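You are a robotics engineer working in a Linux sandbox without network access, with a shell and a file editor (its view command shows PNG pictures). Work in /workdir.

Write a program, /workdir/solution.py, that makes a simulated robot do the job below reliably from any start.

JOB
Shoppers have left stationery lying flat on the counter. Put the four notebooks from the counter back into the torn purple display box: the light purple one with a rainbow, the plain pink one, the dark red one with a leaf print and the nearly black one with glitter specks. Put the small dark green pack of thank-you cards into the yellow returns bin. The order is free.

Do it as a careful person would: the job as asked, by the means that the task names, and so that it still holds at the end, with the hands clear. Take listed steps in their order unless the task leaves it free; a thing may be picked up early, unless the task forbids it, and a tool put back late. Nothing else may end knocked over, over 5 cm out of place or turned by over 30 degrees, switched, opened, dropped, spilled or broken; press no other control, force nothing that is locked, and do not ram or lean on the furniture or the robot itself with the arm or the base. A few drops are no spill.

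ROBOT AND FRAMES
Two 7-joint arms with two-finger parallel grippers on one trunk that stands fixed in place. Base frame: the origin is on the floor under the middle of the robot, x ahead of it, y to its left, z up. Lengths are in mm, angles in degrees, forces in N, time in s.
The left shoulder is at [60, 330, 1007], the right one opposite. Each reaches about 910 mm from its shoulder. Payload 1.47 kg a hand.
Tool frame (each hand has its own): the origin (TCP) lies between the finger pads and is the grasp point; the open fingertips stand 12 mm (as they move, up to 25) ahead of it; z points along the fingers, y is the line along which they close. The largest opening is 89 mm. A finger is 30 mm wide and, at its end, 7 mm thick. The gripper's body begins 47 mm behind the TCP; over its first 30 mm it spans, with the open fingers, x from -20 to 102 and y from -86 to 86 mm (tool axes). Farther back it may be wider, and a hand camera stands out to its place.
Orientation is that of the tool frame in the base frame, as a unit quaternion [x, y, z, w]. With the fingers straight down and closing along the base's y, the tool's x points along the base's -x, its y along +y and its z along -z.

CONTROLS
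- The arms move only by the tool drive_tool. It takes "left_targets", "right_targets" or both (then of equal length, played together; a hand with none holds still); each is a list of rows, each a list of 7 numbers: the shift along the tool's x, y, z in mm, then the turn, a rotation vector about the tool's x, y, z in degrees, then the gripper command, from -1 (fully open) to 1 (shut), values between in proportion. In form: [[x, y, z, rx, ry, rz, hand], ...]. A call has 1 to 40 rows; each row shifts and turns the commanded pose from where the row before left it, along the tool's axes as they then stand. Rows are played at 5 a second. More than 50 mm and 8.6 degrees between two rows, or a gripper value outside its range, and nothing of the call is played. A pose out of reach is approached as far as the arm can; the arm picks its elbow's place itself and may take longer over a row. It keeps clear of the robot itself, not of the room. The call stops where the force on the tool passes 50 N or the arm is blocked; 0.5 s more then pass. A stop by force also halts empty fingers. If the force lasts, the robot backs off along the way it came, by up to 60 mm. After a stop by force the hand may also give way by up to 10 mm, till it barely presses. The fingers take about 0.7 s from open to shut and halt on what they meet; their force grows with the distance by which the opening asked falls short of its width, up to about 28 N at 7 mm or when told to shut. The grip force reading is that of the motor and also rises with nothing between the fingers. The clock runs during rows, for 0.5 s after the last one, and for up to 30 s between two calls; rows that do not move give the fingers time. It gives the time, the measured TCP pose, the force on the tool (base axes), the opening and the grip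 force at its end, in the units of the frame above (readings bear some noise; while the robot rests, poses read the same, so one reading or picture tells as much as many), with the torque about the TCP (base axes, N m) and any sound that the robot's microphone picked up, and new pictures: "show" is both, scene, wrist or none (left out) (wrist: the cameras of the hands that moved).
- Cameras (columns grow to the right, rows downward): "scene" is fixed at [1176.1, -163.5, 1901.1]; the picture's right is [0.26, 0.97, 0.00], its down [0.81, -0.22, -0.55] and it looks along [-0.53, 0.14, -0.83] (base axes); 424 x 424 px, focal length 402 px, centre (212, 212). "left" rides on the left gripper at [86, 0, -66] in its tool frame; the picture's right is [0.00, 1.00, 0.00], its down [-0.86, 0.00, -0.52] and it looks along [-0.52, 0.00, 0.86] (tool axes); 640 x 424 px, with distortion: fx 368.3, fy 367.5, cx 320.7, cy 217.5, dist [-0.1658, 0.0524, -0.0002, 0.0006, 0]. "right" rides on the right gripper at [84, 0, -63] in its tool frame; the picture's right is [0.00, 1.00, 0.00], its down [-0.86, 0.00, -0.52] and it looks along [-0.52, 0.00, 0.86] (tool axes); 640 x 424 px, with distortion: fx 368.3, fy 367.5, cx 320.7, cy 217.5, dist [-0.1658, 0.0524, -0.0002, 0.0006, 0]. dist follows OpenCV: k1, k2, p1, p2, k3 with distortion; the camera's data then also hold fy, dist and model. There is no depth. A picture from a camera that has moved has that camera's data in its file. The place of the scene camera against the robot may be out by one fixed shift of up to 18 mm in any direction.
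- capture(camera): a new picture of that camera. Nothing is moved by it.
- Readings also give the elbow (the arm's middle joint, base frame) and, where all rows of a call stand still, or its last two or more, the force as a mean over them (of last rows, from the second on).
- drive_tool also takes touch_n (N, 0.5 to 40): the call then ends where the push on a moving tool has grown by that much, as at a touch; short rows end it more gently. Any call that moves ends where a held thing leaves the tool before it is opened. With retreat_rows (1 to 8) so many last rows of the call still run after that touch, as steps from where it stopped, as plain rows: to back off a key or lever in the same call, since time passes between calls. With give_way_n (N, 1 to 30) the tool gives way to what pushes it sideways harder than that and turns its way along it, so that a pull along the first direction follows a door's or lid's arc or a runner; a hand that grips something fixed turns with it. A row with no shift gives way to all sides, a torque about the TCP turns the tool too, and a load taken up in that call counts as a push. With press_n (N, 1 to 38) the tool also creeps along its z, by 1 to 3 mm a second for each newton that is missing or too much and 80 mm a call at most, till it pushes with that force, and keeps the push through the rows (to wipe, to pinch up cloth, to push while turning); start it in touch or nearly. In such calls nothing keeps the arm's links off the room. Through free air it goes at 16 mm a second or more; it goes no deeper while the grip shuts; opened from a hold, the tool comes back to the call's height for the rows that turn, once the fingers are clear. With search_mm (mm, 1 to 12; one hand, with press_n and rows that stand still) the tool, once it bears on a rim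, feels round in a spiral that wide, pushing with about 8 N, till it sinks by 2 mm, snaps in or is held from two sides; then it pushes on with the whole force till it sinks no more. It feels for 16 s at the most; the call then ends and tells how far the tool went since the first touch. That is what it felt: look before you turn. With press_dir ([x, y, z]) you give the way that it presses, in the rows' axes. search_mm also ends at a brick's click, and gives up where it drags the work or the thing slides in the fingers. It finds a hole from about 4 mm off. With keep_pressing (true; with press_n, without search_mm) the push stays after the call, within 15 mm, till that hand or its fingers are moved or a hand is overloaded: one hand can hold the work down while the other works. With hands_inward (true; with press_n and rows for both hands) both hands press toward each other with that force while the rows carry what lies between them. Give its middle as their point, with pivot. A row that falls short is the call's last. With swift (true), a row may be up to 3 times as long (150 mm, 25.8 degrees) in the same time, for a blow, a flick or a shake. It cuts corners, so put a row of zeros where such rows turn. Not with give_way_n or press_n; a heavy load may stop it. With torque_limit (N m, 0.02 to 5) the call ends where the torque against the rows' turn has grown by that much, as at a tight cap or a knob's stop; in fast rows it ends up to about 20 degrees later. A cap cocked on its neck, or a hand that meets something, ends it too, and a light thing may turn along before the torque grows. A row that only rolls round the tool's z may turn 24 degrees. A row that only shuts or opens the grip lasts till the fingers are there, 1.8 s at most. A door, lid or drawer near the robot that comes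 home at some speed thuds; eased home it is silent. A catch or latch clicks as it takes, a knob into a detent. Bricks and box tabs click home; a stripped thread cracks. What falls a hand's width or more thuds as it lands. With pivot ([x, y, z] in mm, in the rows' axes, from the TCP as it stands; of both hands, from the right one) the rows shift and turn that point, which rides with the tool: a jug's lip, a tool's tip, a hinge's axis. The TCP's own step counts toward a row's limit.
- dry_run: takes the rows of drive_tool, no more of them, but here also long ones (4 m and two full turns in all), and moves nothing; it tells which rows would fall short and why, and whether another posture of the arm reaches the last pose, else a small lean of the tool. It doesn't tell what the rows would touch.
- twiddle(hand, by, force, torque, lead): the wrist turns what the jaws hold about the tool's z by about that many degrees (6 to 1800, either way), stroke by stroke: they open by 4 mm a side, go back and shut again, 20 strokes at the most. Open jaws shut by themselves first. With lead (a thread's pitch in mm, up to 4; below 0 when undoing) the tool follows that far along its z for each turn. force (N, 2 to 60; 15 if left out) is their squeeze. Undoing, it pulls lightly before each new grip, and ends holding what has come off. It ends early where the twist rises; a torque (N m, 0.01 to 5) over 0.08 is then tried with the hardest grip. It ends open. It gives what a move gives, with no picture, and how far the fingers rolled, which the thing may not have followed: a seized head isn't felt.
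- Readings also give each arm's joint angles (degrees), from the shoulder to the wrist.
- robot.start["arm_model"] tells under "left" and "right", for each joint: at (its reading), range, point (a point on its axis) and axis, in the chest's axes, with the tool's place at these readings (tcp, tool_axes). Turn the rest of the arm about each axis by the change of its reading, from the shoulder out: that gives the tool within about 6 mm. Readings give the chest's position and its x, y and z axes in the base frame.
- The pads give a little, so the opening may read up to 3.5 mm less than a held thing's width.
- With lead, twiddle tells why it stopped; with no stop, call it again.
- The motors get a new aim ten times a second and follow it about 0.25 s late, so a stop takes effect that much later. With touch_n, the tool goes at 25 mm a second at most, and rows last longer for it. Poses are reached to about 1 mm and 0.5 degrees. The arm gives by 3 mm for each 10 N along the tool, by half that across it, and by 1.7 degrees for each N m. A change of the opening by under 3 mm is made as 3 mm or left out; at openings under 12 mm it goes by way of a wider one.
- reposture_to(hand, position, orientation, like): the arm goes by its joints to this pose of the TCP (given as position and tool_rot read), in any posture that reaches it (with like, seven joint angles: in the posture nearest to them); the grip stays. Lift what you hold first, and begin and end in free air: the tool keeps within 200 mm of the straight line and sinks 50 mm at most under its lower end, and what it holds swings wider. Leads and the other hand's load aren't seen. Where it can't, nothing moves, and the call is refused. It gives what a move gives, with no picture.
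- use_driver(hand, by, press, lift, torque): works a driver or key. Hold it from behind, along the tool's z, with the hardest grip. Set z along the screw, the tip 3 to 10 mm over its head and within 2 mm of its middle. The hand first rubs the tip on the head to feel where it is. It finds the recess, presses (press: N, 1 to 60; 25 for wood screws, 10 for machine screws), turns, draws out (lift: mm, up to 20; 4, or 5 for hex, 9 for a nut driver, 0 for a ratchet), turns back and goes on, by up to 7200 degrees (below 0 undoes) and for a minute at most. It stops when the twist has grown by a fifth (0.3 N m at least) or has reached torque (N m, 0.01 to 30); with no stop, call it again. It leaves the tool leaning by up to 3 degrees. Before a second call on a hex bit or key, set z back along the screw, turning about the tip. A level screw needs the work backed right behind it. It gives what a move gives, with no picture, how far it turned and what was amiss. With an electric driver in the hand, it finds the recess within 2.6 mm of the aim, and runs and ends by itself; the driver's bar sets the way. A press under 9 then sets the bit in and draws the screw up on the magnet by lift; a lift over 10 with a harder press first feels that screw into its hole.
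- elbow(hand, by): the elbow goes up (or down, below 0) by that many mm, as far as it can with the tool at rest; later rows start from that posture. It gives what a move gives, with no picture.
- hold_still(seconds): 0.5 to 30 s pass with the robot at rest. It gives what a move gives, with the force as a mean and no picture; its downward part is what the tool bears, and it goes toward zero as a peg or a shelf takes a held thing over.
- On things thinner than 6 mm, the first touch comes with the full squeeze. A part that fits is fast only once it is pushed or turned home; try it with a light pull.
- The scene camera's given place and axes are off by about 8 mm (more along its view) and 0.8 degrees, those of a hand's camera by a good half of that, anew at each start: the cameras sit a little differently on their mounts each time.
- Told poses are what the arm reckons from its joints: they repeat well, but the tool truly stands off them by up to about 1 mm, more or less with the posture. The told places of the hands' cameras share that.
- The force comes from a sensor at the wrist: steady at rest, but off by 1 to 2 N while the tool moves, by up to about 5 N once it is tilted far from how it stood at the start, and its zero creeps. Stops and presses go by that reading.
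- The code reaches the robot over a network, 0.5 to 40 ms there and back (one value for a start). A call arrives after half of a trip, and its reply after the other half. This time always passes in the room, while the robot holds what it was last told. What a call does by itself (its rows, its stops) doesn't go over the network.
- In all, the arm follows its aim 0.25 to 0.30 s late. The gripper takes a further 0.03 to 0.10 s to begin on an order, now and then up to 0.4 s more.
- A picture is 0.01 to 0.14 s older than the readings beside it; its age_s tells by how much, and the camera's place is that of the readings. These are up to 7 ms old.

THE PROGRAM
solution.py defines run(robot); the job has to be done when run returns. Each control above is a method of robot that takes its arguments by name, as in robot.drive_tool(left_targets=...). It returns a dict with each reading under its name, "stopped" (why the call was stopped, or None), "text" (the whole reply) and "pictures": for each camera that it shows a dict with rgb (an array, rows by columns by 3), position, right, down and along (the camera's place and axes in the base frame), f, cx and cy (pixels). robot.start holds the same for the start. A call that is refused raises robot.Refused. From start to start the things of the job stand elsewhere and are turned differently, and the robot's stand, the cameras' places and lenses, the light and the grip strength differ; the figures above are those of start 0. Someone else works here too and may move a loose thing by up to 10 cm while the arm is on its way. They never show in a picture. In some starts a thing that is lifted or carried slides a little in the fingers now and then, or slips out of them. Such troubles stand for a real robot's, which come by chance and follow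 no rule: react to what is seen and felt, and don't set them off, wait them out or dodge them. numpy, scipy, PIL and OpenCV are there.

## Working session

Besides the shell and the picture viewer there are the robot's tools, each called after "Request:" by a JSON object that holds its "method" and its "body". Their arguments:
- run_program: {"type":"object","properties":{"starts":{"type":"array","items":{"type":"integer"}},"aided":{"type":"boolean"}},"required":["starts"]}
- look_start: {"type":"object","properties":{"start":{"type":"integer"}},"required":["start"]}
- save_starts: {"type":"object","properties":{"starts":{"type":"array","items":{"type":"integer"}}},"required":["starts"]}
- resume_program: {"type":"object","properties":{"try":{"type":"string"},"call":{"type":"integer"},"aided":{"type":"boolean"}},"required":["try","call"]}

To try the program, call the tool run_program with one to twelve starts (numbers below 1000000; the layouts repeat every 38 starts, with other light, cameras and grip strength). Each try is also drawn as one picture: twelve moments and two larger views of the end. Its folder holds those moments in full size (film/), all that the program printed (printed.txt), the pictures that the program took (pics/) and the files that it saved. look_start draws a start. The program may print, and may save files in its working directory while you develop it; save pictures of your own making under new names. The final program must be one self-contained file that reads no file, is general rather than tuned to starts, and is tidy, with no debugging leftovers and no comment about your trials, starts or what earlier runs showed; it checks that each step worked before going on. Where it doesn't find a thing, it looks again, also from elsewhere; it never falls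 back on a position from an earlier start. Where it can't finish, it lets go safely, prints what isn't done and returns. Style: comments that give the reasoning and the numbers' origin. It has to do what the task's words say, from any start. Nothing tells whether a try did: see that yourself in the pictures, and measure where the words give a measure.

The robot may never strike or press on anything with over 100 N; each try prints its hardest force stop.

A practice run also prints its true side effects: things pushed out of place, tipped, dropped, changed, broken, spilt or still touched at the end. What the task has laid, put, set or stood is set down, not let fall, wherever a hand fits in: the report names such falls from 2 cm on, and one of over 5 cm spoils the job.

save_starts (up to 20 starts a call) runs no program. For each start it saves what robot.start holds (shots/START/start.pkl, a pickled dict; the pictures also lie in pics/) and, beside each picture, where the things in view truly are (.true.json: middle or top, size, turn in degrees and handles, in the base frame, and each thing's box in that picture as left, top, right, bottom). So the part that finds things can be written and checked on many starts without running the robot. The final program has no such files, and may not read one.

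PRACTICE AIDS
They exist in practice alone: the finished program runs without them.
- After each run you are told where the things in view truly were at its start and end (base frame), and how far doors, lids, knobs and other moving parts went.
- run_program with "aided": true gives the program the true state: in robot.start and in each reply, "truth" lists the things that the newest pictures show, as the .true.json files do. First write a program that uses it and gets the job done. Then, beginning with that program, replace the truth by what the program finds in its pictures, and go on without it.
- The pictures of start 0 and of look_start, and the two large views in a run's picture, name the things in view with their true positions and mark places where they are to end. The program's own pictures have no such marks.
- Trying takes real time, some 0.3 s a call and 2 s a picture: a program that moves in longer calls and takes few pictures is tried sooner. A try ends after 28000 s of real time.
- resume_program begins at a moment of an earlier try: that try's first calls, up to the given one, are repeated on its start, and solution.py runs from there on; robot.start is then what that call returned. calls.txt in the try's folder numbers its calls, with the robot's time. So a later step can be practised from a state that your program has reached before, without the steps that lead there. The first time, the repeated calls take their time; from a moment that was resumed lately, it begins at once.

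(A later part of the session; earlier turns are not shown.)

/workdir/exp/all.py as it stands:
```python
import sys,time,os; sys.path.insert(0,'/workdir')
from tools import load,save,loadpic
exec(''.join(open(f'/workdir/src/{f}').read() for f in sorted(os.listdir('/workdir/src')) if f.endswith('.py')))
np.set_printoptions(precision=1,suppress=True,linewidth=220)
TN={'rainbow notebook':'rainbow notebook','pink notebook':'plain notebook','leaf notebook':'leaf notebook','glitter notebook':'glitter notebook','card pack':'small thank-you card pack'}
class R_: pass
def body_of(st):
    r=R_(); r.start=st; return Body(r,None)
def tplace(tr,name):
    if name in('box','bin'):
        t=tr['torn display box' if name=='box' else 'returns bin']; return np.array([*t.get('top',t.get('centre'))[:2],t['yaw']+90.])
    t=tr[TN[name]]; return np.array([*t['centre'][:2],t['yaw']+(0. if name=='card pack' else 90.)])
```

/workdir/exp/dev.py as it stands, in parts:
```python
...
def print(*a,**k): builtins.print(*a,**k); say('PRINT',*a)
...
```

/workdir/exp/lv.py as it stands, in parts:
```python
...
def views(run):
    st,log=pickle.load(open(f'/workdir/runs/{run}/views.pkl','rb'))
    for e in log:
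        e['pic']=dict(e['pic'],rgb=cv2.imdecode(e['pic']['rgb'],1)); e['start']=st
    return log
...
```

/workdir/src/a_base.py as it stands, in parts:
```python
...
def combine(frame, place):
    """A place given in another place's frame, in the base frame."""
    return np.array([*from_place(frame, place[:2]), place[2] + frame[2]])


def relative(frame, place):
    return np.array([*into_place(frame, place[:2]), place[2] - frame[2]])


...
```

Request:
{"method": "run_program", "body": {"starts": [77,81,92,97,106,112,113,76,79,96,82,88], "aided": true}}

```text
start 77: the program ran to its end; ended at 21 s after 18 calls; force stops 0; side effects: none; picture: runs/029_start77/film.png
truly, at the start (base frame, mm): rainbow notebook middle [297.0, -330.0, 863.0], turned -7.0 degrees; torn display box top [511.0, -240.0, 863.0], turned -90.0 degrees; plain notebook middle [249.0, -79.0, 863.0], turned -77.0 degrees; leaf notebook middle [270.0, -490.0, 863.0], turned -90.0 degrees; glitter notebook middle [293.0, -649.0, 863.0], turned 74.0 degrees; small thank-you card pack middle [250.0, -931.0, 865.0], turned 18.0 degrees; returns bin middle [565.0, -502.0, 902.0], turned 3.0 degrees; pencil tin tray middle [637.0, 158.0, 1225.0], turned -90.0 degrees; torn display box middle [510.0, -240.0, 944.0], turned -90.0 degrees; torn box flap middle [405.0, -248.0, 870.0], turned to -0.0 degrees (shut 88.0, open 0.0); memo pad middle [610.0, 75.0, 926.0], turned -90.0 degrees; memo pad middle [623.0, 71.0, 926.0], turned -90.0 degrees; memo pad middle [636.0, 75.0, 926.0], turned -90.0 degrees
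truly, at the end (base frame, mm): rainbow notebook middle [297.0, -330.0, 863.0], turned -7.0 degrees; torn display box top [511.0, -240.0, 863.0], turned -90.0 degrees; plain notebook middle [249.0, -79.0, 863.0], turned -77.0 degrees; leaf notebook middle [270.0, -490.0, 863.0], turned -90.0 degrees; glitter notebook middle [293.0, -649.0, 863.0], turned 74.0 degrees; small thank-you card pack middle [250.0, -931.0, 865.0], turned 18.0 degrees; returns bin middle [565.0, -502.0, 902.0], turned 3.0 degrees; price checker switch middle [456.0, -663.0, 899.0], turned to 12.0 degrees (shut -12.0, open 12.0); torn display box middle [510.0, -240.0, 944.0], turned -90.0 degrees; mint lip balm middle [864.0, -610.0, 1307.0], turned -90.0 degrees; void key middle [456.0, -740.0, 898.0], slid to -0.0 (shut 0.0, open 3.0); torn box flap middle [405.0, -248.0, 870.0], turned to -0.0 degrees (shut 88.0, open 0.0); clear key middle [456.0, -800.0, 898.0], slid to -0.0 (shut 0.0, open 3.0); mint lip balm middle [680.0, -205.0, 880.0], turned -89.0 degrees; lip balm tray middle [680.0, -210.0, 890.0], turned -90.0 degrees; lemon swirl lid middle [900.0, -460.0, 883.0], turned -90.0 degrees
truly, parts that move: torn box flap turns from 88 (shut) to 0 (open) degrees: -0 at the start, -0 to -0 on the way, -0 at the end; price checker switch turns from -12 (shut) to 12 (open) degrees: 12 at the start, 12 to 12 on the way, 12 at the end; void key slides from 0 (shut) to 3 (open) mm: -0 at the start, -0 to -0 on the way, -0 at the end; clear key slides from 0 (shut) to 3 (open) mm: -0 at the start, -0 to -0 on the way, -0 at the end
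Not done: the rainbow notebook is not in the box.
Not done: the pink notebook is not in the box.
Not done: the leaf notebook is not in the box.
Not done: the glitter notebook is not in the box.
Not done: the card pack is not in the bin.

start 81: the program ran to its end; ended at 20 s after 18 calls; force stops 0; side effects: none; picture: runs/029_start81/film.png
truly, at the start (base frame, mm): rainbow notebook middle [274.0, -243.0, 863.0], turned -96.0 degrees; torn display box top [511.0, -190.0, 863.0], turned -90.0 degrees; plain notebook middle [292.0, -96.0, 863.0], turned -87.0 degrees; leaf notebook middle [284.0, -454.0, 863.0], turned -93.0 degrees; glitter notebook middle [270.0, -590.0, 863.0], turned -90.0 degrees; small thank-you card pack middle [280.0, -728.0, 865.0], turned 52.0 degrees; returns bin middle [520.0, -448.0, 902.0], turned -76.0 degrees; torn box flap middle [405.0, -198.0, 870.0], turned to -0.0 degrees (shut 88.0, open 0.0); torn display box middle [510.0, -190.0, 944.0], turned -90.0 degrees; sealed pencil tin middle [637.0, 208.0, 1184.0], turned -97.0 degrees; pencil tin tray middle [637.0, 208.0, 1225.0], turned -90.0 degrees
truly, at the end (base frame, mm): rainbow notebook middle [274.0, -243.0, 863.0], turned -96.0 degrees; torn display box top [511.0, -190.0, 863.0], turned -90.0 degrees; plain notebook middle [292.0, -96.0, 863.0], turned -87.0 degrees; leaf notebook middle [284.0, -454.0, 863.0], turned -93.0 degrees; glitter notebook middle [270.0, -590.0, 863.0], turned -90.0 degrees; small thank-you card pack middle [280.0, -728.0, 865.0], turned 52.0 degrees; returns bin middle [520.0, -448.0, 902.0], turned -76.0 degrees; price checker switch middle [456.0, -612.0, 899.0], turned to 12.0 degrees (shut -12.0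, open 12.0); torn display box middle [510.0, -190.0, 944.0], turned -90.0 degrees; void key middle [456.0, -690.0, 898.0], slid to -0.0 (shut 0.0, open 3.0); torn box flap middle [405.0, -198.0, 870.0], turned to -0.0 degrees (shut 88.0, open 0.0); mint lip balm middle [680.0, -155.0, 880.0], turned -89.0 degrees; lip balm tray middle [680.0, -160.0, 890.0], turned -90.0 degrees; clear key middle [456.0, -750.0, 898.0], slid to -0.0 (shut 0.0, open 3.0)
truly, parts that move: torn box flap turns from 88 (shut) to 0 (open) degrees: -0 at the start, -0 to -0 on the way, -0 at the end; price checker switch turns from -12 (shut) to 12 (open) degrees: 12 at the start, 12 to 12 on the way, 12 at the end; void key slides from 0 (shut) to 3 (open) mm: -0 at the start, -0 to -0 on the way, -0 at the end; clear key slides from 0 (shut) to 3 (open) mm: -0 at the start, -0 to -0 on the way, -0 at the end
Not done: the rainbow notebook is not in the box.
Not done: the pink notebook is not in the box.
Not done: the leaf notebook is not in the box.
Not done: the glitter notebook is not in the box.
Not done: the card pack is not in the bin.

start 92: the program ran to its end; ended at 22 s after 18 calls; force stops 0; side effects: none; picture: runs/029_start92/film.png
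truly, at the start (base frame, mm): rainbow notebook middle [247.0, -263.0, 863.0], turned -178.0 degrees; torn display box top [449.0, -190.0, 863.0], turned 83.0 degrees; plain notebook middle [239.0, -87.0, 863.0], turned -98.0 degrees; leaf notebook middle [246.0, -451.0, 863.0], turned -92.0 degrees; glitter notebook middle [326.0, -613.0, 863.0], turned 168.0 degrees; small thank-you card pack middle [309.0, -891.0, 865.0], turned 147.0 degrees; returns bin middle [586.0, -447.0, 902.0], turned -95.0 degrees; torn display box middle [450.0, -190.0, 944.0], turned 83.0 degrees; pencil tin tray middle [637.0, 208.0, 1225.0], turned -90.0 degrees; memo pad middle [610.0, 125.0, 926.0], turned -90.0 degrees; memo pad middle [623.0, 121.0, 926.0], turned -90.0 degrees
truly, at the end (base frame, mm): rainbow notebook middle [247.0, -263.0, 863.0], turned -178.0 degrees; torn display box top [449.0, -190.0, 863.0], turned 83.0 degrees; plain notebook middle [239.0, -87.0, 863.0], turned -98.0 degrees; leaf notebook middle [246.0, -451.0, 863.0], turned -92.0 degrees; glitter notebook middle [326.0, -613.0, 863.0], turned 168.0 degrees; small thank-you card pack middle [309.0, -891.0, 865.0], turned 147.0 degrees; returns bin middle [586.0, -447.0, 902.0], turned -95.0 degrees; mint lip balm middle [864.0, -560.0, 1307.0], turned -90.0 degrees; price checker switch middle [456.0, -613.0, 899.0], turned to 12.0 degrees (shut -12.0, open 12.0); torn box flap middle [555.0, -194.0, 870.0], turned to -0.0 degrees (shut 88.0, open 0.0); torn display box middle [450.0, -190.0, 944.0], turned 83.0 degrees; mint lip balm middle [680.0, -155.0, 880.0], turned -89.0 degrees; void key middle [456.0, -690.0, 898.0], slid to -0.0 (shut 0.0, open 3.0); lip balm tray middle [680.0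, -160.0, 890.0], turned -90.0 degrees; lemon swirl lid middle [900.0, -410.0, 883.0], turned -90.0 degrees; mint swirl lid middle [900.0, -490.0, 883.0], turned -90.0 degrees
truly, parts that move: torn box flap turns from 88 (shut) to 0 (open) degrees: -0 at the start, -0 to -0 on the way, -0 at the end; price checker switch turns from -12 (shut) to 12 (open) degrees: 12 at the start, 12 to 12 on the way, 12 at the end; void key slides from 0 (shut) to 3 (open) mm: -0 at the start, -0 to -0 on the way, -0 at the end; clear key slides from 0 (shut) to 3 (open) mm: -0 at the start, -0 to -0 on the way, -0 at the end
Not done: the rainbow notebook is not in the box.
Not done: the pink notebook is not in the box.
Not done: the leaf notebook is not in the box.
Not done: the glitter notebook is not in the box.
Not done: the card pack is not in the bin.

start 97: the program ran to its end; ended at 21 s after 18 calls; force stops 0; side effects: none; picture: runs/029_start97/film.png
truly, at the start (base frame, mm): rainbow notebook middle [260.0, -280.0, 863.0], turned -90.0 degrees; torn display box top [511.0, -190.0, 863.0], turned -90.0 degrees; plain notebook middle [292.0, -84.0, 863.0], turned 13.0 degrees; leaf notebook middle [238.0, -436.0, 863.0], turned 64.0 degrees; glitter notebook middle [270.0, -590.0, 863.0], turned -90.0 degrees; small thank-you card pack middle [270.0, -830.0, 865.0], turned -83.0 degrees; returns bin middle [490.0, -440.0, 902.0], turned -90.0 degrees; torn box flap middle [405.0, -198.0, 870.0], turned to -0.0 degrees (shut 88.0, open 0.0); torn display box middle [510.0, -190.0, 944.0], turned -90.0 degrees; memo pad middle [610.0, 125.0, 926.0], turned -90.0 degrees; memo pad middle [623.0, 121.0, 926.0], turned -90.0 degrees
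truly, at the end (base frame, mm): rainbow notebook middle [260.0, -280.0, 863.0], turned -90.0 degrees; torn display box top [511.0, -190.0, 863.0], turned -90.0 degrees; plain notebook middle [292.0, -84.0, 863.0], turned 13.0 degrees; leaf notebook middle [238.0, -436.0, 863.0], turned 64.0 degrees; glitter notebook middle [270.0, -590.0, 863.0], turned -90.0 degrees; small thank-you card pack middle [270.0, -830.0, 865.0], turned -83.0 degrees; returns bin middle [490.0, -440.0, 902.0], turned -90.0 degrees; price checker switch middle [456.0, -613.0, 899.0], turned to 12.0 degrees (shut -12.0, open 12.0); torn display box middle [510.0, -190.0, 944.0], turned -90.0 degrees; torn box flap middle [405.0, -198.0, 870.0], turned to -0.0 degrees (shut 88.0, open 0.0); void key middle [456.0, -690.0, 898.0], slid to -0.0 (shut 0.0, open 3.0); mint lip balm middle [680.0, -155.0, 880.0], turned -89.0 degrees; clear key middle [456.0, -750.0, 898.0], slid to -0.0 (shut 0.0, open 3.0); mint lip balm middle [864.0, -560.0, 1307.0], turned -90.0 degrees; lip balm tray middle [680.0, -160.0, 890.0], turned -90.0 degrees
truly, parts that move: torn box flap turns from 88 (shut) to 0 (open) degrees: -0 at the start, -0 to -0 on the way, -0 at the end; price checker switch turns from -12 (shut) to 12 (open) degrees: 12 at the start, 12 to 12 on the way, 12 at the end; void key slides from 0 (shut) to 3 (open) mm: -0 at the start, -0 to -0 on the way, -0 at the end; clear key slides from 0 (shut) to 3 (open) mm: -0 at the start, -0 to -0 on the way, -0 at the end
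Not done: the rainbow notebook is not in the box.
Not done: the pink notebook is not in the box.
Not done: the leaf notebook is not in the box.
Not done: the glitter notebook is not in the box.
Not done: the card pack is not in the bin.

start 106: the program ran to its end; ended at 21 s after 18 calls; force stops 0; side effects: none; picture: runs/029_start106/film.png
truly, at the start (base frame, mm): rainbow notebook middle [285.0, -227.0, 863.0], turned -77.0 degrees; torn display box top [511.0, -190.0, 863.0], turned -90.0 degrees; plain notebook middle [253.0, -40.0, 863.0], turned -41.0 degrees; leaf notebook middle [250.0, -417.0, 863.0], turned 81.0 degrees; glitter notebook middle [228.0, -554.0, 863.0], turned -88.0 degrees; small thank-you card pack middle [271.0, -731.0, 865.0], turned -179.0 degrees; returns bin middle [644.0, -454.0, 902.0], turned 88.0 degrees; torn box flap middle [405.0, -198.0, 870.0], turned to -0.0 degrees (shut 88.0, open 0.0); torn display box middle [510.0, -190.0, 944.0], turned -90.0 degrees; pencil tin tray middle [637.0, 208.0, 1225.0], turned -90.0 degrees; memo pad middle [610.0, 125.0, 926.0], turned -90.0 degrees
truly, at the end (base frame, mm): rainbow notebook middle [285.0, -227.0, 863.0], turned -77.0 degrees; torn display box top [511.0, -190.0, 863.0], turned -90.0 degrees; plain notebook middle [253.0, -40.0, 863.0], turned -41.0 degrees; leaf notebook middle [250.0, -417.0, 863.0], turned 81.0 degrees; glitter notebook middle [228.0, -554.0, 863.0], turned -88.0 degrees; small thank-you card pack middle [271.0, -731.0, 865.0], turned -179.0 degrees; returns bin middle [644.0, -454.0, 902.0], turned 88.0 degrees; mint lip balm middle [864.0, -560.0, 1307.0], turned -90.0 degrees; torn display box middle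 [510.0, -190.0, 944.0], turned -90.0 degrees; price checker switch middle [456.0, -613.0, 899.0], turned to 12.0 degrees (shut -12.0, open 12.0); lemon swirl lid middle [900.0, -410.0, 883.0], turned -90.0 degrees; mint lip balm middle [680.0, -155.0, 880.0], turned -89.0 degrees; mint swirl lid middle [900.0, -490.0, 883.0], turned -90.0 degrees; lip balm tray middle [680.0, -160.0, 890.0], turned -90.0 degrees; lemon lip balm tester middle [900.0, -410.0, 866.0], turned -90.0 degrees; mint lip balm tester middle [900.0, -490.0, 866.0], turned -90.0 degrees
truly, parts that move: torn box flap turns from 88 (shut) to 0 (open) degrees: -0 at the start, -0 to -0 on the way, -0 at the end; top stock chest drawer slides from 0 (shut) to 615 (open) mm: 0 at the start, 0 to 0 on the way, 0 at the end; price checker switch turns from -12 (shut) to 12 (open) degrees: 12 at the start, 12 to 12 on the way, 12 at the end; void key slides from 0 (shut) to 3 (open) mm: -0 at the start, -0 to -0 on the way, -0 at the end
Not done: the rainbow notebook is not in the box.
Not done: the pink notebook is not in the box.
Not done: the leaf notebook is not in the box.
Not done: the glitter notebook is not in the box.
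Not done: the card pack is not in the bin.

start 112: the program ran to its end; ended at 19 s after 17 calls; force stops 0; side effects: none; picture: runs/029_start112/film.png
truly, at the start (base frame, mm): rainbow notebook middle [436.0, -30.0, 863.0], turned -108.0 degrees; torn display box top [566.0, 227.0, 863.0], turned -45.0 degrees; plain notebook middle [323.0, 145.0, 863.0], turned 10.0 degrees; leaf notebook middle [573.0, -120.0, 863.0], turned -45.0 degrees; glitter notebook middle [661.0, -246.0, 863.0], turned 158.0 degrees; small thank-you card pack middle [806.0, -302.0, 865.0], turned -131.0 degrees; returns bin middle [815.0, 92.0, 902.0], turned -131.0 degrees; torn display box middle [566.0, 227.0, 944.0], turned -45.0 degrees; torn box flap middle [497.0, 146.0, 870.0], turned to -0.0 degrees (shut 88.0, open 0.0); sealed pencil tin middle [374.0, 598.0, 1184.0], turned -52.0 degrees
truly, at the end (base frame, mm): rainbow notebook middle [436.0, -30.0, 863.0], turned -108.0 degrees; torn display box top [566.0, 227.0, 863.0], turned -45.0 degrees; plain notebook middle [323.0, 145.0, 863.0], turned 10.0 degrees; leaf notebook middle [573.0, -120.0, 863.0], turned -45.0 degrees; glitter notebook middle [661.0, -246.0, 863.0], turned 158.0 degrees; small thank-you card pack middle [806.0, -302.0, 865.0], turned -131.0 degrees; returns bin middle [815.0, 92.0, 902.0], turned -131.0 degrees; price checker switch middle [826.0, -110.0, 899.0], turned to 12.0 degrees (shut -12.0, open 12.0); torn display box middle [566.0, 227.0, 944.0], turned -45.0 degrees; void key middle [881.0, -165.0, 898.0], slid to -0.0 (shut 0.0, open 3.0); torn box flap middle [497.0, 146.0, 870.0], turned to -0.0 degrees (shut 88.0, open 0.0); clear key middle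 [924.0, -208.0, 898.0], slid to -0.0 (shut 0.0, open 3.0); lip balm tray middle [665.0, 368.0, 890.0], turned -45.0 degrees; top stock chest drawer middle [568.0, 201.0, 744.0], slid to 0.0 (shut 0.0, open 615.0)
truly, parts that move: torn box flap turns from 88 (shut) to 0 (open) degrees: -0 at the start, -0 to -0 on the way, -0 at the end; top stock chest drawer slides from 0 (shut) to 615 (open) mm: 0 at the start, 0 to 0 on the way, 0 at the end; price checker switch turns from -12 (shut) to 12 (open) degrees: 12 at the start, 12 to 12 on the way, 12 at the end; void key slides from 0 (shut) to 3 (open) mm: -0 at the start, -0 to -0 on the way, -0 at the end; clear key slides from 0 (shut) to 3 (open) mm: -0 at the start, -0 to -0 on the way, -0 at the end
Not done: the rainbow notebook is not in the box.
Not done: the pink notebook is not in the box.
Not done: the leaf notebook is not in the box.
Not done: the glitter notebook is not in the box.
Not done: the card pack is not in the bin.

start 113: the program ran to its end; ended at 19 s after 17 calls; force stops 0; side effects: none; picture: runs/029_start113/film.png
truly, at the start (base frame, mm): rainbow notebook middle [370.0, 204.0, 863.0], turned -175.0 degrees; torn display box top [561.0, 260.0, 863.0], turned -90.0 degrees; plain notebook middle [341.0, 372.0, 863.0], turned 80.0 degrees; leaf notebook middle [320.0, 10.0, 863.0], turned -90.0 degrees; glitter notebook middle [373.0, -141.0, 863.0], turned -172.0 degrees; small thank-you card pack middle [415.0, -433.0, 865.0], turned -161.0 degrees; returns bin middle [659.0, 15.0, 902.0], turned -88.0 degrees; price checker switch middle [506.0, -162.0, 899.0], turned to 12.0 degrees (shut -12.0, open 12.0); void key middle [506.0, -240.0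, 898.0], slid to -0.0 (shut 0.0, open 3.0); clear key middle [506.0, -300.0, 898.0], slid to -0.0 (shut 0.0, open 3.0); torn box flap middle [455.0, 252.0, 870.0], turned to -0.0 degrees (shut 88.0, open 0.0); torn display box middle [560.0, 260.0, 944.0], turned -90.0 degrees
truly, at the end (base frame, mm): rainbow notebook middle [370.0, 204.0, 863.0], turned -175.0 degrees; torn display box top [561.0, 260.0, 863.0], turned -90.0 degrees; plain notebook middle [341.0, 372.0, 863.0], turned 80.0 degrees; leaf notebook middle [320.0, 10.0, 863.0], turned -90.0 degrees; glitter notebook middle [373.0, -141.0, 863.0], turned -172.0 degrees; small thank-you card pack middle [415.0, -433.0, 865.0], turned -161.0 degrees; returns bin middle [659.0, 15.0, 902.0], turned -88.0 degrees; torn display box middle [560.0, 260.0, 944.0], turned -90.0 degrees; price checker switch middle [506.0, -162.0, 899.0], turned to 12.0 degrees (shut -12.0, open 12.0); mint lip balm middle [914.0, -110.0, 1307.0], turned -90.0 degrees; lemon lip balm middle [960.0, 110.0, 1307.0], turned -90.0 degrees; mint lip balm middle [960.0, -110.0, 1307.0], turned -90.0 degrees; void key middle [506.0, -240.0, 898.0], slid to -0.0 (shut 0.0, open 3.0); mint lip balm middle [730.0, 295.0, 880.0], turned -89.0 degrees; torn box flap middle [455.0, 252.0, 870.0], turned to -0.0 degrees (shut 88.0, open 0.0); lip balm tray middle [730.0, 290.0, 890.0], turned -90.0 degrees
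truly, parts that move: price checker switch turns from -12 (shut) to 12 (open) degrees: 12 at the start, 12 to 12 on the way, 12 at the end; void key slides from 0 (shut) to 3 (open) mm: -0 at the start, -0 to -0 on the way, -0 at the end; clear key slides from 0 (shut) to 3 (open) mm: -0 at the start, -0 to -0 on the way, -0 at the end; torn box flap turns from 88 (shut) to 0 (open) degrees: -0 at the start, -0 to -0 on the way, -0 at the end
Not done: the rainbow notebook is not in the box.
Not done: the pink notebook is not in the box.
Not done: the leaf notebook is not in the box.
Not done: the glitter notebook is not in the box.
Not done: the card pack is not in the bin.

start 76: the program ran to its end; ended at 22 s after 18 calls; force stops 0; side effects: none; picture: runs/029_start76/film.png
truly, at the start (base frame, mm): rainbow notebook middle [469.0, 19.0, 863.0], turned 139.0 degrees; torn display box top [602.0, 263.0, 863.0], turned -45.0 degrees; plain notebook middle [305.0, 194.0, 863.0], turned -38.0 degrees; leaf notebook middle [608.0, -85.0, 863.0], turned -45.0 degrees; glitter notebook middle [733.0, -184.0, 863.0], turned 36.0 degrees; small thank-you card pack middle [839.0, -391.0, 865.0], turned 132.0 degrees; returns bin middle [764.0, 71.0, 902.0], turned -45.0 degrees
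truly, at the end (base frame, mm): rainbow notebook middle [469.0, 19.0, 863.0], turned 139.0 degrees; torn display box top [602.0, 263.0, 863.0], turned -45.0 degrees; plain notebook middle [305.0, 194.0, 863.0], turned -38.0 degrees; leaf notebook middle [608.0, -85.0, 863.0], turned -45.0 degrees; glitter notebook middle [733.0, -184.0, 863.0], turned 36.0 degrees; small thank-you card pack middle [839.0, -391.0, 865.0], turned 132.0 degrees; returns bin middle [764.0, 71.0, 902.0], turned -45.0 degrees; price checker switch middle [862.0, -75.0, 899.0], turned to 12.0 degrees (shut -12.0, open 12.0); torn display box middle [601.0, 262.0, 944.0], turned -45.0 degrees; void key middle [916.0, -130.0, 898.0], slid to -0.0 (shut 0.0, open 3.0); torn box flap middle [532.0, 181.0, 870.0], turned to -0.0 degrees (shut 88.0, open 0.0); clear key middle [959.0, -173.0, 898.0], slid to -0.0 (shut 0.0, open 3.0); mint lip balm middle [1113.0, 250.0, 1307.0], turned -45.0 degrees; mint lip balm middle [696.0, 407.0, 880.0], turned -44.0 degrees; lip balm tray middle [700.0, 403.0, 890.0], turned -45.0 degrees
truly, parts that move: torn box flap turns from 88 (shut) to 0 (open) degrees: -0 at the start, -0 to -0 on the way, -0 at the end; top stock chest drawer slides from 0 (shut) to 615 (open) mm: 0 at the start, 0 to 0 on the way, 0 at the end; price checker switch turns from -12 (shut) to 12 (open) degrees: 12 at the start, 12 to 12 on the way, 12 at the end; void key slides from 0 (shut) to 3 (open) mm: -0 at the start, -0 to -0 on the way, -0 at the end; clear key slides from 0 (shut) to 3 (open) mm: -0 at the start, -0 to -0 on the way, -0 at the end
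Not done: the rainbow notebook is not in the box.
Not done: the pink notebook is not in the box.
Not done: the leaf notebook is not in the box.
Not done: the glitter notebook is not in the box.
Not done: the card pack is not in the bin.

start 79: the program ran to its end; ended at 19 s after 17 calls; force stops 0; side effects: none; picture: runs/029_start79/film.png
truly, at the start (base frame, mm): rainbow notebook middle [310.0, 195.0, 863.0], turned 1.0 degrees; torn display box top [561.0, 260.0, 863.0], turned -90.0 degrees; plain notebook middle [285.0, 416.0, 863.0], turned 26.0 degrees; leaf notebook middle [320.0, 10.0, 863.0], turned -90.0 degrees; glitter notebook middle [320.0, -140.0, 863.0], turned -90.0 degrees; small thank-you card pack middle [391.0, -533.0, 865.0], turned -89.0 degrees; returns bin middle [666.0, 8.0, 902.0], turned -99.0 degrees; price checker switch middle [506.0, -163.0, 899.0], turned to 12.0 degrees (shut -12.0, open 12.0); void key middle [506.0, -240.0, 898.0], slid to -0.0 (shut 0.0, open 3.0); clear key middle [506.0, -300.0, 898.0], slid to -0.0 (shut 0.0, open 3.0); torn box flap middle [455.0, 252.0, 870.0], turned to -0.0 degrees (shut 88.0, open 0.0); torn display box middle [560.0, 260.0, 944.0], turned -90.0 degrees
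truly, at the end (base frame, mm): rainbow notebook middle [310.0, 195.0, 863.0], turned 1.0 degrees; torn display box top [561.0, 260.0, 863.0], turned -90.0 degrees; plain notebook middle [285.0, 416.0, 863.0], turned 26.0 degrees; leaf notebook middle [320.0, 10.0, 863.0], turned -90.0 degrees; glitter notebook middle [320.0, -140.0, 863.0], turned -90.0 degrees; small thank-you card pack middle [391.0, -533.0, 865.0], turned -89.0 degrees; returns bin middle [666.0, 8.0, 902.0], turned -99.0 degrees; mint lip balm middle [914.0, -110.0, 1307.0], turned -90.0 degrees; lemon lip balm middle [960.0, 110.0, 1307.0], turned -90.0 degrees; torn display box middle [560.0, 260.0, 944.0], turned -90.0 degrees; price checker switch middle [506.0, -163.0, 899.0], turned to 12.0 degrees (shut -12.0, open 12.0); mint lip balm middle [960.0, -110.0, 1307.0], turned -90.0 degrees; void key middle [506.0, -240.0, 898.0], slid to -0.0 (shut 0.0, open 3.0); mint lip balm middle [730.0, 295.0, 880.0], turned -89.0 degrees; lip balm tray middle [730.0, 290.0, 890.0], turned -90.0 degrees; lemon swirl lid middle [950.0, 40.0, 883.0], turned -90.0 degrees
truly, parts that move: price checker switch turns from -12 (shut) to 12 (open) degrees: 12 at the start, 12 to 12 on the way, 12 at the end; void key slides from 0 (shut) to 3 (open) mm: -0 at the start, -0 to -0 on the way, -0 at the end; clear key slides from 0 (shut) to 3 (open) mm: -0 at the start, -0 to -0 on the way, -0 at the end; torn box flap turns from 88 (shut) to 0 (open) degrees: -0 at the start, -0 to -0 on the way, -0 at the end
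Not done: the rainbow notebook is not in the box.
Not done: the pink notebook is not in the box.
Not done: the leaf notebook is not in the box.
Not done: the glitter notebook is not in the box.
Not done: the card pack is not in the bin.

start 96: the program ran to its end; ended at 19 s after 17 calls; force stops 0; side effects: none; picture: runs/029_start96/film.png
truly, at the start (base frame, mm): rainbow notebook middle [310.0, 170.0, 863.0], turned -90.0 degrees; torn display box top [561.0, 260.0, 863.0], turned -90.0 degrees; plain notebook middle [276.0, 364.0, 863.0], turned 19.0 degrees; leaf notebook middle [308.0, 30.0, 863.0], turned -91.0 degrees; glitter notebook middle [301.0, -149.0, 863.0], turned -58.0 degrees; small thank-you card pack middle [443.0, -451.0, 865.0], turned 5.0 degrees; returns bin middle [510.0, -3.0, 902.0], turned -83.0 degrees; price checker switch middle [506.0, -163.0, 899.0], turned to 12.0 degrees (shut -12.0, open 12.0); void key middle [506.0, -240.0, 898.0], slid to -0.0 (shut 0.0, open 3.0); clear key middle [506.0, -300.0, 898.0], slid to -0.0 (shut 0.0, open 3.0); torn box flap middle [455.0, 252.0, 870.0], turned to -0.0 degrees (shut 88.0, open 0.0); torn display box middle [560.0, 260.0, 944.0], turned -90.0 degrees
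truly, at the end (base frame, mm): rainbow notebook middle [310.0, 170.0, 863.0], turned -90.0 degrees; torn display box top [561.0, 260.0, 863.0], turned -90.0 degrees; leaf notebook middle [308.0, 30.0, 863.0], turned -91.0 degrees; glitter notebook middle [301.0, -149.0, 863.0], turned -58.0 degrees; small thank-you card pack middle [443.0, -451.0, 865.0], turned 5.0 degrees; returns bin middle [510.0, -3.0, 902.0], turned -83.0 degrees; price checker switch middle [506.0, -163.0, 899.0], turned to 12.0 degrees (shut -12.0, open 12.0); torn display box middle [560.0, 260.0, 944.0], turned -90.0 degrees; torn box flap middle [455.0, 252.0, 870.0], turned to -0.0 degrees (shut 88.0, open 0.0); void key middle [506.0, -240.0, 898.0], slid to -0.0 (shut 0.0, open 3.0); clear key middle [506.0, -300.0, 898.0], slid to -0.0 (shut 0.0, open 3.0); mint lip balm middle [730.0, 295.0, 880.0], turned -89.0 degrees; lip balm tray middle [730.0, 290.0, 890.0], turned -90.0 degrees
truly, parts that move: price checker switch turns from -12 (shut) to 12 (open) degrees: 12 at the start, 12 to 12 on the way, 12 at the end; void key slides from 0 (shut) to 3 (open) mm: -0 at the start, -0 to -0 on the way, -0 at the end; clear key slides from 0 (shut) to 3 (open) mm: -0 at the start, -0 to -0 on the way, -0 at the end; torn box flap turns from 88 (shut) to 0 (open) degrees: -0 at the start, -0 to -0 on the way, -0 at the end
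Not done: the rainbow notebook is not in the box.
Not done: the pink notebook is not in the box.
Not done: the leaf notebook is not in the box.
Not done: the glitter notebook is not in the box.
Not done: the card pack is not in the bin.

start 82: the program ran to its end; ended at 20 s after 17 calls; force stops 0; side effects: none; picture: runs/029_start82/film.png
truly, at the start (base frame, mm): rainbow notebook middle [390.0, 249.0, 863.0], turned -6.0 degrees; torn display box top [611.0, 310.0, 863.0], turned -90.0 degrees; plain notebook middle [352.0, 438.0, 863.0], turned -120.0 degrees; leaf notebook middle [337.0, 64.0, 863.0], turned -4.0 degrees; glitter notebook middle [359.0, -123.0, 863.0], turned 13.0 degrees; small thank-you card pack middle [347.0, -483.0, 865.0], turned 8.0 degrees; returns bin middle [714.0, 53.0, 902.0], turned 3.0 degrees; price checker switch middle [556.0, -113.0, 899.0], turned to 12.0 degrees (shut -12.0, open 12.0); void key middle [556.0, -190.0, 898.0], slid to -0.0 (shut 0.0, open 3.0); clear key middle [556.0, -250.0, 898.0], slid to -0.0 (shut 0.0, open 3.0)
truly, at the end (base frame, mm): rainbow notebook middle [390.0, 249.0, 863.0], turned -6.0 degrees; torn display box top [611.0, 310.0, 863.0], turned -90.0 degrees; plain notebook middle [352.0, 438.0, 863.0], turned -120.0 degrees; leaf notebook middle [337.0, 64.0, 863.0], turned -4.0 degrees; glitter notebook middle [359.0, -123.0, 863.0], turned 13.0 degrees; small thank-you card pack middle [347.0, -483.0, 865.0], turned 8.0 degrees; returns bin middle [714.0, 53.0, 902.0], turned 3.0 degrees; price checker switch middle [556.0, -113.0, 899.0], turned to 12.0 degrees (shut -12.0, open 12.0); torn display box middle [610.0, 310.0, 944.0], turned -90.0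 degrees; mint lip balm middle [964.0, -60.0, 1307.0], turned -90.0 degrees; lemon lip balm middle [1010.0, 160.0, 1307.0], turned -90.0 degrees; mint lip balm middle [1010.0, -60.0, 1307.0], turned -90.0 degrees; void key middle [556.0, -190.0, 898.0], slid to -0.0 (shut 0.0, open 3.0); mint lip balm middle [780.0, 345.0, 880.0], turned -89.0 degrees; lip balm tray middle [780.0, 340.0, 890.0], turned -90.0 degrees; torn box flap middle [505.0, 302.0, 870.0], turned to -0.0 degrees (shut 88.0, open 0.0)
truly, parts that move: price checker switch turns from -12 (shut) to 12 (open) degrees: 12 at the start, 12 to 12 on the way, 12 at the end; void key slides from 0 (shut) to 3 (open) mm: -0 at the start, -0 to -0 on the way, -0 at the end; clear key slides from 0 (shut) to 3 (open) mm: -0 at the start, -0 to -0 on the way, -0 at the end; torn box flap turns from 88 (shut) to 0 (open) degrees: -0 at the start, -0 to -0 on the way, -0 at the end
Not done: the rainbow notebook is not in the box.
Not done: the pink notebook is not in the box.
Not done: the leaf notebook is not in the box.
Not done: the glitter notebook is not in the box.
Not done: the card pack is not in the bin.

start 88: the program ran to its end; ended at 20 s after 17 calls; force stops 0; side effects: none; picture: runs/029_start88/film.png
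truly, at the start (base frame, mm): rainbow notebook middle [310.0, 270.0, 863.0], turned -90.0 degrees; torn display box top [522.0, 395.0, 863.0], turned -100.0 degrees; plain notebook middle [282.0, 412.0, 863.0], turned 84.0 degrees; leaf notebook middle [271.0, 99.0, 863.0], turned -178.0 degrees; glitter notebook middle [377.0, -75.0, 863.0], turned 93.0 degrees; small thank-you card pack middle [316.0, -439.0, 865.0], turned -110.0 degrees; returns bin middle [560.0, 97.0, 902.0], turned -1.0 degrees; price checker switch middle [506.0, -63.0, 899.0], turned to 12.0 degrees (shut -12.0, open 12.0); void key middle [506.0, -140.0, 898.0], slid to -0.0 (shut 0.0, open 3.0); clear key middle [506.0, -200.0, 898.0], slid to -0.0 (shut 0.0, open 3.0)
truly, at the end (base frame, mm): rainbow notebook middle [310.0, 270.0, 863.0], turned -90.0 degrees; torn display box top [522.0, 395.0, 863.0], turned -100.0 degrees; plain notebook middle [282.0, 412.0, 863.0], turned 84.0 degrees; leaf notebook middle [271.0, 99.0, 863.0], turned -178.0 degrees; glitter notebook middle [377.0, -75.0, 863.0], turned 93.0 degrees; small thank-you card pack middle [316.0, -439.0, 865.0], turned -110.0 degrees; returns bin middle [560.0, 97.0, 902.0], turned -1.0 degrees; price checker switch middle [506.0, -63.0, 899.0], turned to 12.0 degrees (shut -12.0, open 12.0); void key middle [506.0, -140.0, 898.0], slid to -0.0 (shut 0.0, open 3.0); torn display box middle [521.0, 395.0, 944.0], turned -100.0 degrees; clear key middle [506.0, -200.0, 898.0], slid to -0.0 (shut 0.0, open 3.0); torn box flap middle [416.0, 404.0, 870.0], turned to -0.0 degrees (shut 88.0, open 0.0); mint lip balm middle [914.0, -10.0, 1307.0], turned -90.0 degrees; mint lip balm middle [730.0, 395.0, 880.0], turned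 -89.0 degrees
truly, parts that move: price checker switch turns from -12 (shut) to 12 (open) degrees: 12 at the start, 12 to 12 on the way, 12 at the end; void key slides from 0 (shut) to 3 (open) mm: -0 at the start, -0 to -0 on the way, -0 at the end; clear key slides from 0 (shut) to 3 (open) mm: -0 at the start, -0 to -0 on the way, -0 at the end; torn box flap turns from 88 (shut) to 0 (open) degrees: -0 at the start, -0 to -0 on the way, -0 at the end
Not done: the rainbow notebook is not in the box.
Not done: the pink notebook is not in the box.
Not done: the leaf notebook is not in the box.
Not done: the glitter notebook is not in the box.
Not done: the card pack is not in the bin.
```

```bash
cd /workdir; export OMP_NUM_THREADS=1; cat > exp/chk.py <<'E'
# survey errors of aided runs
exec(open('/workdir/exp/lv.py').read())
import glob,re
for d in sorted(glob.glob(f'/workdir/runs/{sys.argv[1]}*/log.txt')):
    run=d.split('/')[-2]; t=open(d).read(); L=views(run)
    k=next((e['truth']['void key'] for e in L if 'void key' in e['truth']),None)
    C=np.array([float(x) for x in re.search(r'find_counter -> \[([^\]]*)\]',t)[1].split()])
    yaw=round(C[2]/45)*45; T=combine((*k.get('centre',k.get('middle'))[:2],yaw),(-291,720,0)) if k else C
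    last={}
    for m in re.finditer(r'see (.*?) \[[\d, ]+\] (NONE|err \[[^\]]*\]|\[)',t): last[m[1]]=m[2]
    errs=[np.hypot(*map(float,v[5:-1].split()[:2])) if v[0]=='e' else -1 for v in last.values()]
    print(run[4:],'C err',relative(T,C),'things',np.round(errs).astype(int),'NONE' in t and 'some NONE' or '')
E
python3 exp/chk.py 029
```

```text
start106 C err [2.8 3.1 0.4] things [6 4 2 2 4 2 4] 
start112 C err [3.3 2.2 0.1] things [2 3 2 2 7 2 5] 
start113 C err [ 6.1  5.7 -0.1] things [1 1 2 1 3 3 4] 
start76 C err [ 5.7  4.6 -0.2] things [ 2  2  6  6 11  2 15] 
start77 C err [ 6.9  5.1 -0.3] things [ 1  3  1  2  2  2 12] 
start79 C err [0.5 3.1 0.3] things [1 1 3 2 4 5 5] 
start81 C err [3.4 4.4 0.2] things [4 2 2 2 2 3 7] 
start82 C err [ 5.7  3.6 -0.1] things [ 3  6  3  2  4  7 16] 
start88 C err [-0.5  1.1  0.3] things [2 3 5 5 5 1 4] 
start92 C err [ 3.8 -0.7  0.5] things [ 3  4  1  3  1  3 16] 
start96 C err [4.5 2.  0. ] things [2 1 3 3 3 4 3] 
start97 C err [3.4 4.4 0.1] things [1 1 4 0 1 1 4] 
```

```bash
cd /workdir; cat src/c_kin.py; cat src/*.py > tmp/all.py; awk 'length>108{print FILENAME":"FNR": "length}' src/*.py | wc -l;  awk 'length>112{print FILENAME":"FNR": "$0}' src/*.py; python3 - <<'E'
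import ast,re,collections
s=open('/workdir/tmp/all.py').read(); t=ast.parse(s)
words=collections.Counter(re.findall(r'[A-Za-z_]\w*',s))
names=set()
for n in ast.walk(t):
    if isinstance(n,(ast.FunctionDef,ast.ClassDef)): names.add(n.name)
    if isinstance(n,ast.Name) and isinstance(n.ctx,ast.Store): names.add(n.id)
    if isinstance(n,ast.Attribute) and isinstance(n.ctx,ast.Store): names.add(n.attr)
    if isinstance(n,ast.alias): names.add(n.asname or n.name)
    if isinstance(n,ast.arg): names.add(n.arg)
print([n for n in names if words[n]<2])
for f in ast.walk(t):
    if isinstance(f,ast.FunctionDef):
        st={n.id for n in ast.walk(f) if isinstance(n,ast.Name) and isinstance(n.ctx,ast.Store)}|{a.arg for a in f.args.args}
        ld={n.id for n in ast.walk(f) if isinstance(n,ast.Name) and isinstance(n.ctx,ast.Load)}
        if st-ld-{'_','self'}: print(f.name,st-ld-{'_','self'})
E
```

```text
# -------------------------------------------------------------------------------- kinematics

def skew(v):
    return np.array([[0, -v[2], v[1]], [v[2], 0, -v[0]], [-v[1], v[0], 0]])


class Arm:
    """Forward and inverse kinematics of one arm, for many postures at once (rows of q)."""

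    def __init__(self, model, chest):
        self.at = np.array(model["at"], float)
        self.low, self.high = np.array(model["range"], float).T
        self.points = np.array(model["point"], float) + chest
        self.axes = np.array([unit(a) for a in model["axis"]])
        self.tcp = np.array(model["tcp"], float) + chest
        self.tool = Rotation.from_matrix(np.array(model["tool_axes"]).T).as_matrix()
        self.shoulder = self.points[1]

        # Spheres that cover the links: (link, centre, radius). The housings of the shoulder,
        # elbow and wrist stand out sideways along their joints' axes.
        _, shoulder, upper, elbow, _, wrist, flange = self.points
        forearm = elbow + (wrist - elbow) - self.axes[4] * np.dot(wrist - elbow, self.axes[4])
        spheres = [(2, shoulder + (upper - shoulder) * t, 60) for t in (0.3, 0.55, 0.8)]
        spheres += [(4, forearm + (wrist - forearm) * t, 52) for t in (0, 0.2, 0.4, 0.6, 0.8)]
        for side in (-1, 1):
            spheres += [(1, shoulder + side * 55 * self.axes[1], 62),
                        (3, elbow + side * 45 * self.axes[3], 58),
                        (4, wrist + side * 45 * self.axes[5], 48)]
        spheres += [(5, flange - self.tool[:, 2] * d, 46) for d in (10, 55, 100)]
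        self.links, self.centres, self.radii = (np.array(column) for column in zip(*spheres))

    def frames(self, q):
        """The motion (rotation, shift) of each link since the model's own posture."""
        angles = np.radians(np.atleast_2d(q) - self.at)
        rot, shift = np.tile(np.eye(3), (len(angles), 1, 1)), np.zeros((len(angles), 3))
        rots, shifts = [], []
        for angle, axis, point in zip(angles.T, self.axes, self.points):
            k = skew(axis)
            moved = rot @ (np.eye(3) + np.sin(angle)[:, None, None] * k
                           + (1 - np.cos(angle))[:, None, None] * (k @ k))
            rot, shift = moved, shift + rot @ point - moved @ point
            rots.append(rot)
            shifts.append(shift)
        return np.stack(rots, 1), np.stack(shifts, 1)

    def pose(self, q):
        rots, shifts = self.frames(q)
        return rots[:, 6] @ self.tcp + shifts[:, 6], rots[:, 6] @ self.tool

    def spheres(self, q):
        rots, shifts = self.frames(q)
        return np.einsum("nkij,kj->nki", rots[:, self.links], self.centres) + shifts[:, self.links]

    def solve(self, q, position, rotation, rounds, centring=False):
        """Damped least squares from q. Returns the postures and what they miss by, in mm."""
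        lever = 200.0  # mm of position that a radian of orientation counts for
        q = np.array(q, float)
        middle, half = (self.high + self.low) / 2, (self.high - self.low) / 2
        for i in range(rounds + 1):
            rots, shifts = self.frames(q)
            tcp = rots[:, 6] @ self.tcp + shifts[:, 6]
            twist = Rotation.from_matrix(rotation @ (rots[:, 6] @ self.tool).transpose(0, 2, 1))
            error = np.concatenate([position - tcp, twist.as_rotvec() * lever], 1)
            if i == rounds:
                return q, np.linalg.norm(error, axis=1)
            joint_axes = np.einsum("nkij,kj->nki", rots, self.axes)
            joints = np.einsum("nkij,kj->nki", rots, self.points) + shifts
            jac = np.concatenate([np.cross(joint_axes, tcp[:, None] - joints), joint_axes * lever], 2)
            jac = jac.transpose(0, 2, 1)
            inverse = np.linalg.solve(jac @ jac.transpose(0, 2, 1) + 60 * np.eye(6), jac).transpose(0, 2, 1)
            # With centring, the spare seventh freedom keeps the joints off their stops.
            drift = -0.12 * ((q - middle) / half) ** 9 * (centring and i < rounds - 2)
            error = error - np.einsum("nij,nj->ni", jac, drift)
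            step = np.degrees(drift + np.einsum("nij,nj->ni", inverse, error))
            step *= np.minimum(1, 25 / np.maximum(abs(step).max(1, keepdims=True), 1e-9))
            q = np.clip(q + step, self.low + 2, self.high - 2)


14
src/b_vision.py:153:         fits = view.sample(view.colours[inner], sides[0])[0] * (1 - view.sample(view.colours["top"], sides[1])[0])
src/b_vision.py:353:     place, quality = max((climb(lambda p: colours(p[None, :2], *p[2:])[0] + outline(p), start[1:], (6, 6, 6, 6), 3)
src/f_lane.py:44:         strain = 1 + ramp(places[:, 0], 75, 25) + 2 * np.maximum(0, np.maximum(20 - places[:, 0], places[:, 1] + 55))
src/g_plan.py:149:             drop = (load.flat.along * np.cos(np.radians(pitch)) + load.flat.across * np.sin(np.radians(pitch))) / 2
src/g_plan.py:150:             middle = (x, y, TOP + WALL + lift + drop) + side * np.sin(np.radians(lean)) * load.flat.along / 2 * np.array([0, 1, 0])
src/g_plan.py:156:                   pose(0, 0, SAG + 5, 0, 0)], cost) for lift, cost in ((FLAP_HIGH + SAG + 30, 0), (FLAP_HIGH + SAG, 60))]
src/h_job.py:57:                  if aside is None or np.linalg.norm(move.steps[0][0] + move.steps[0][1] @ CAMERA - aside.eye) > 130]
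src/h_job.py:64:         return [hull for kind in kinds if kind in self.homes for hull in container_hulls(kind, self.homes[kind])]
[]
```

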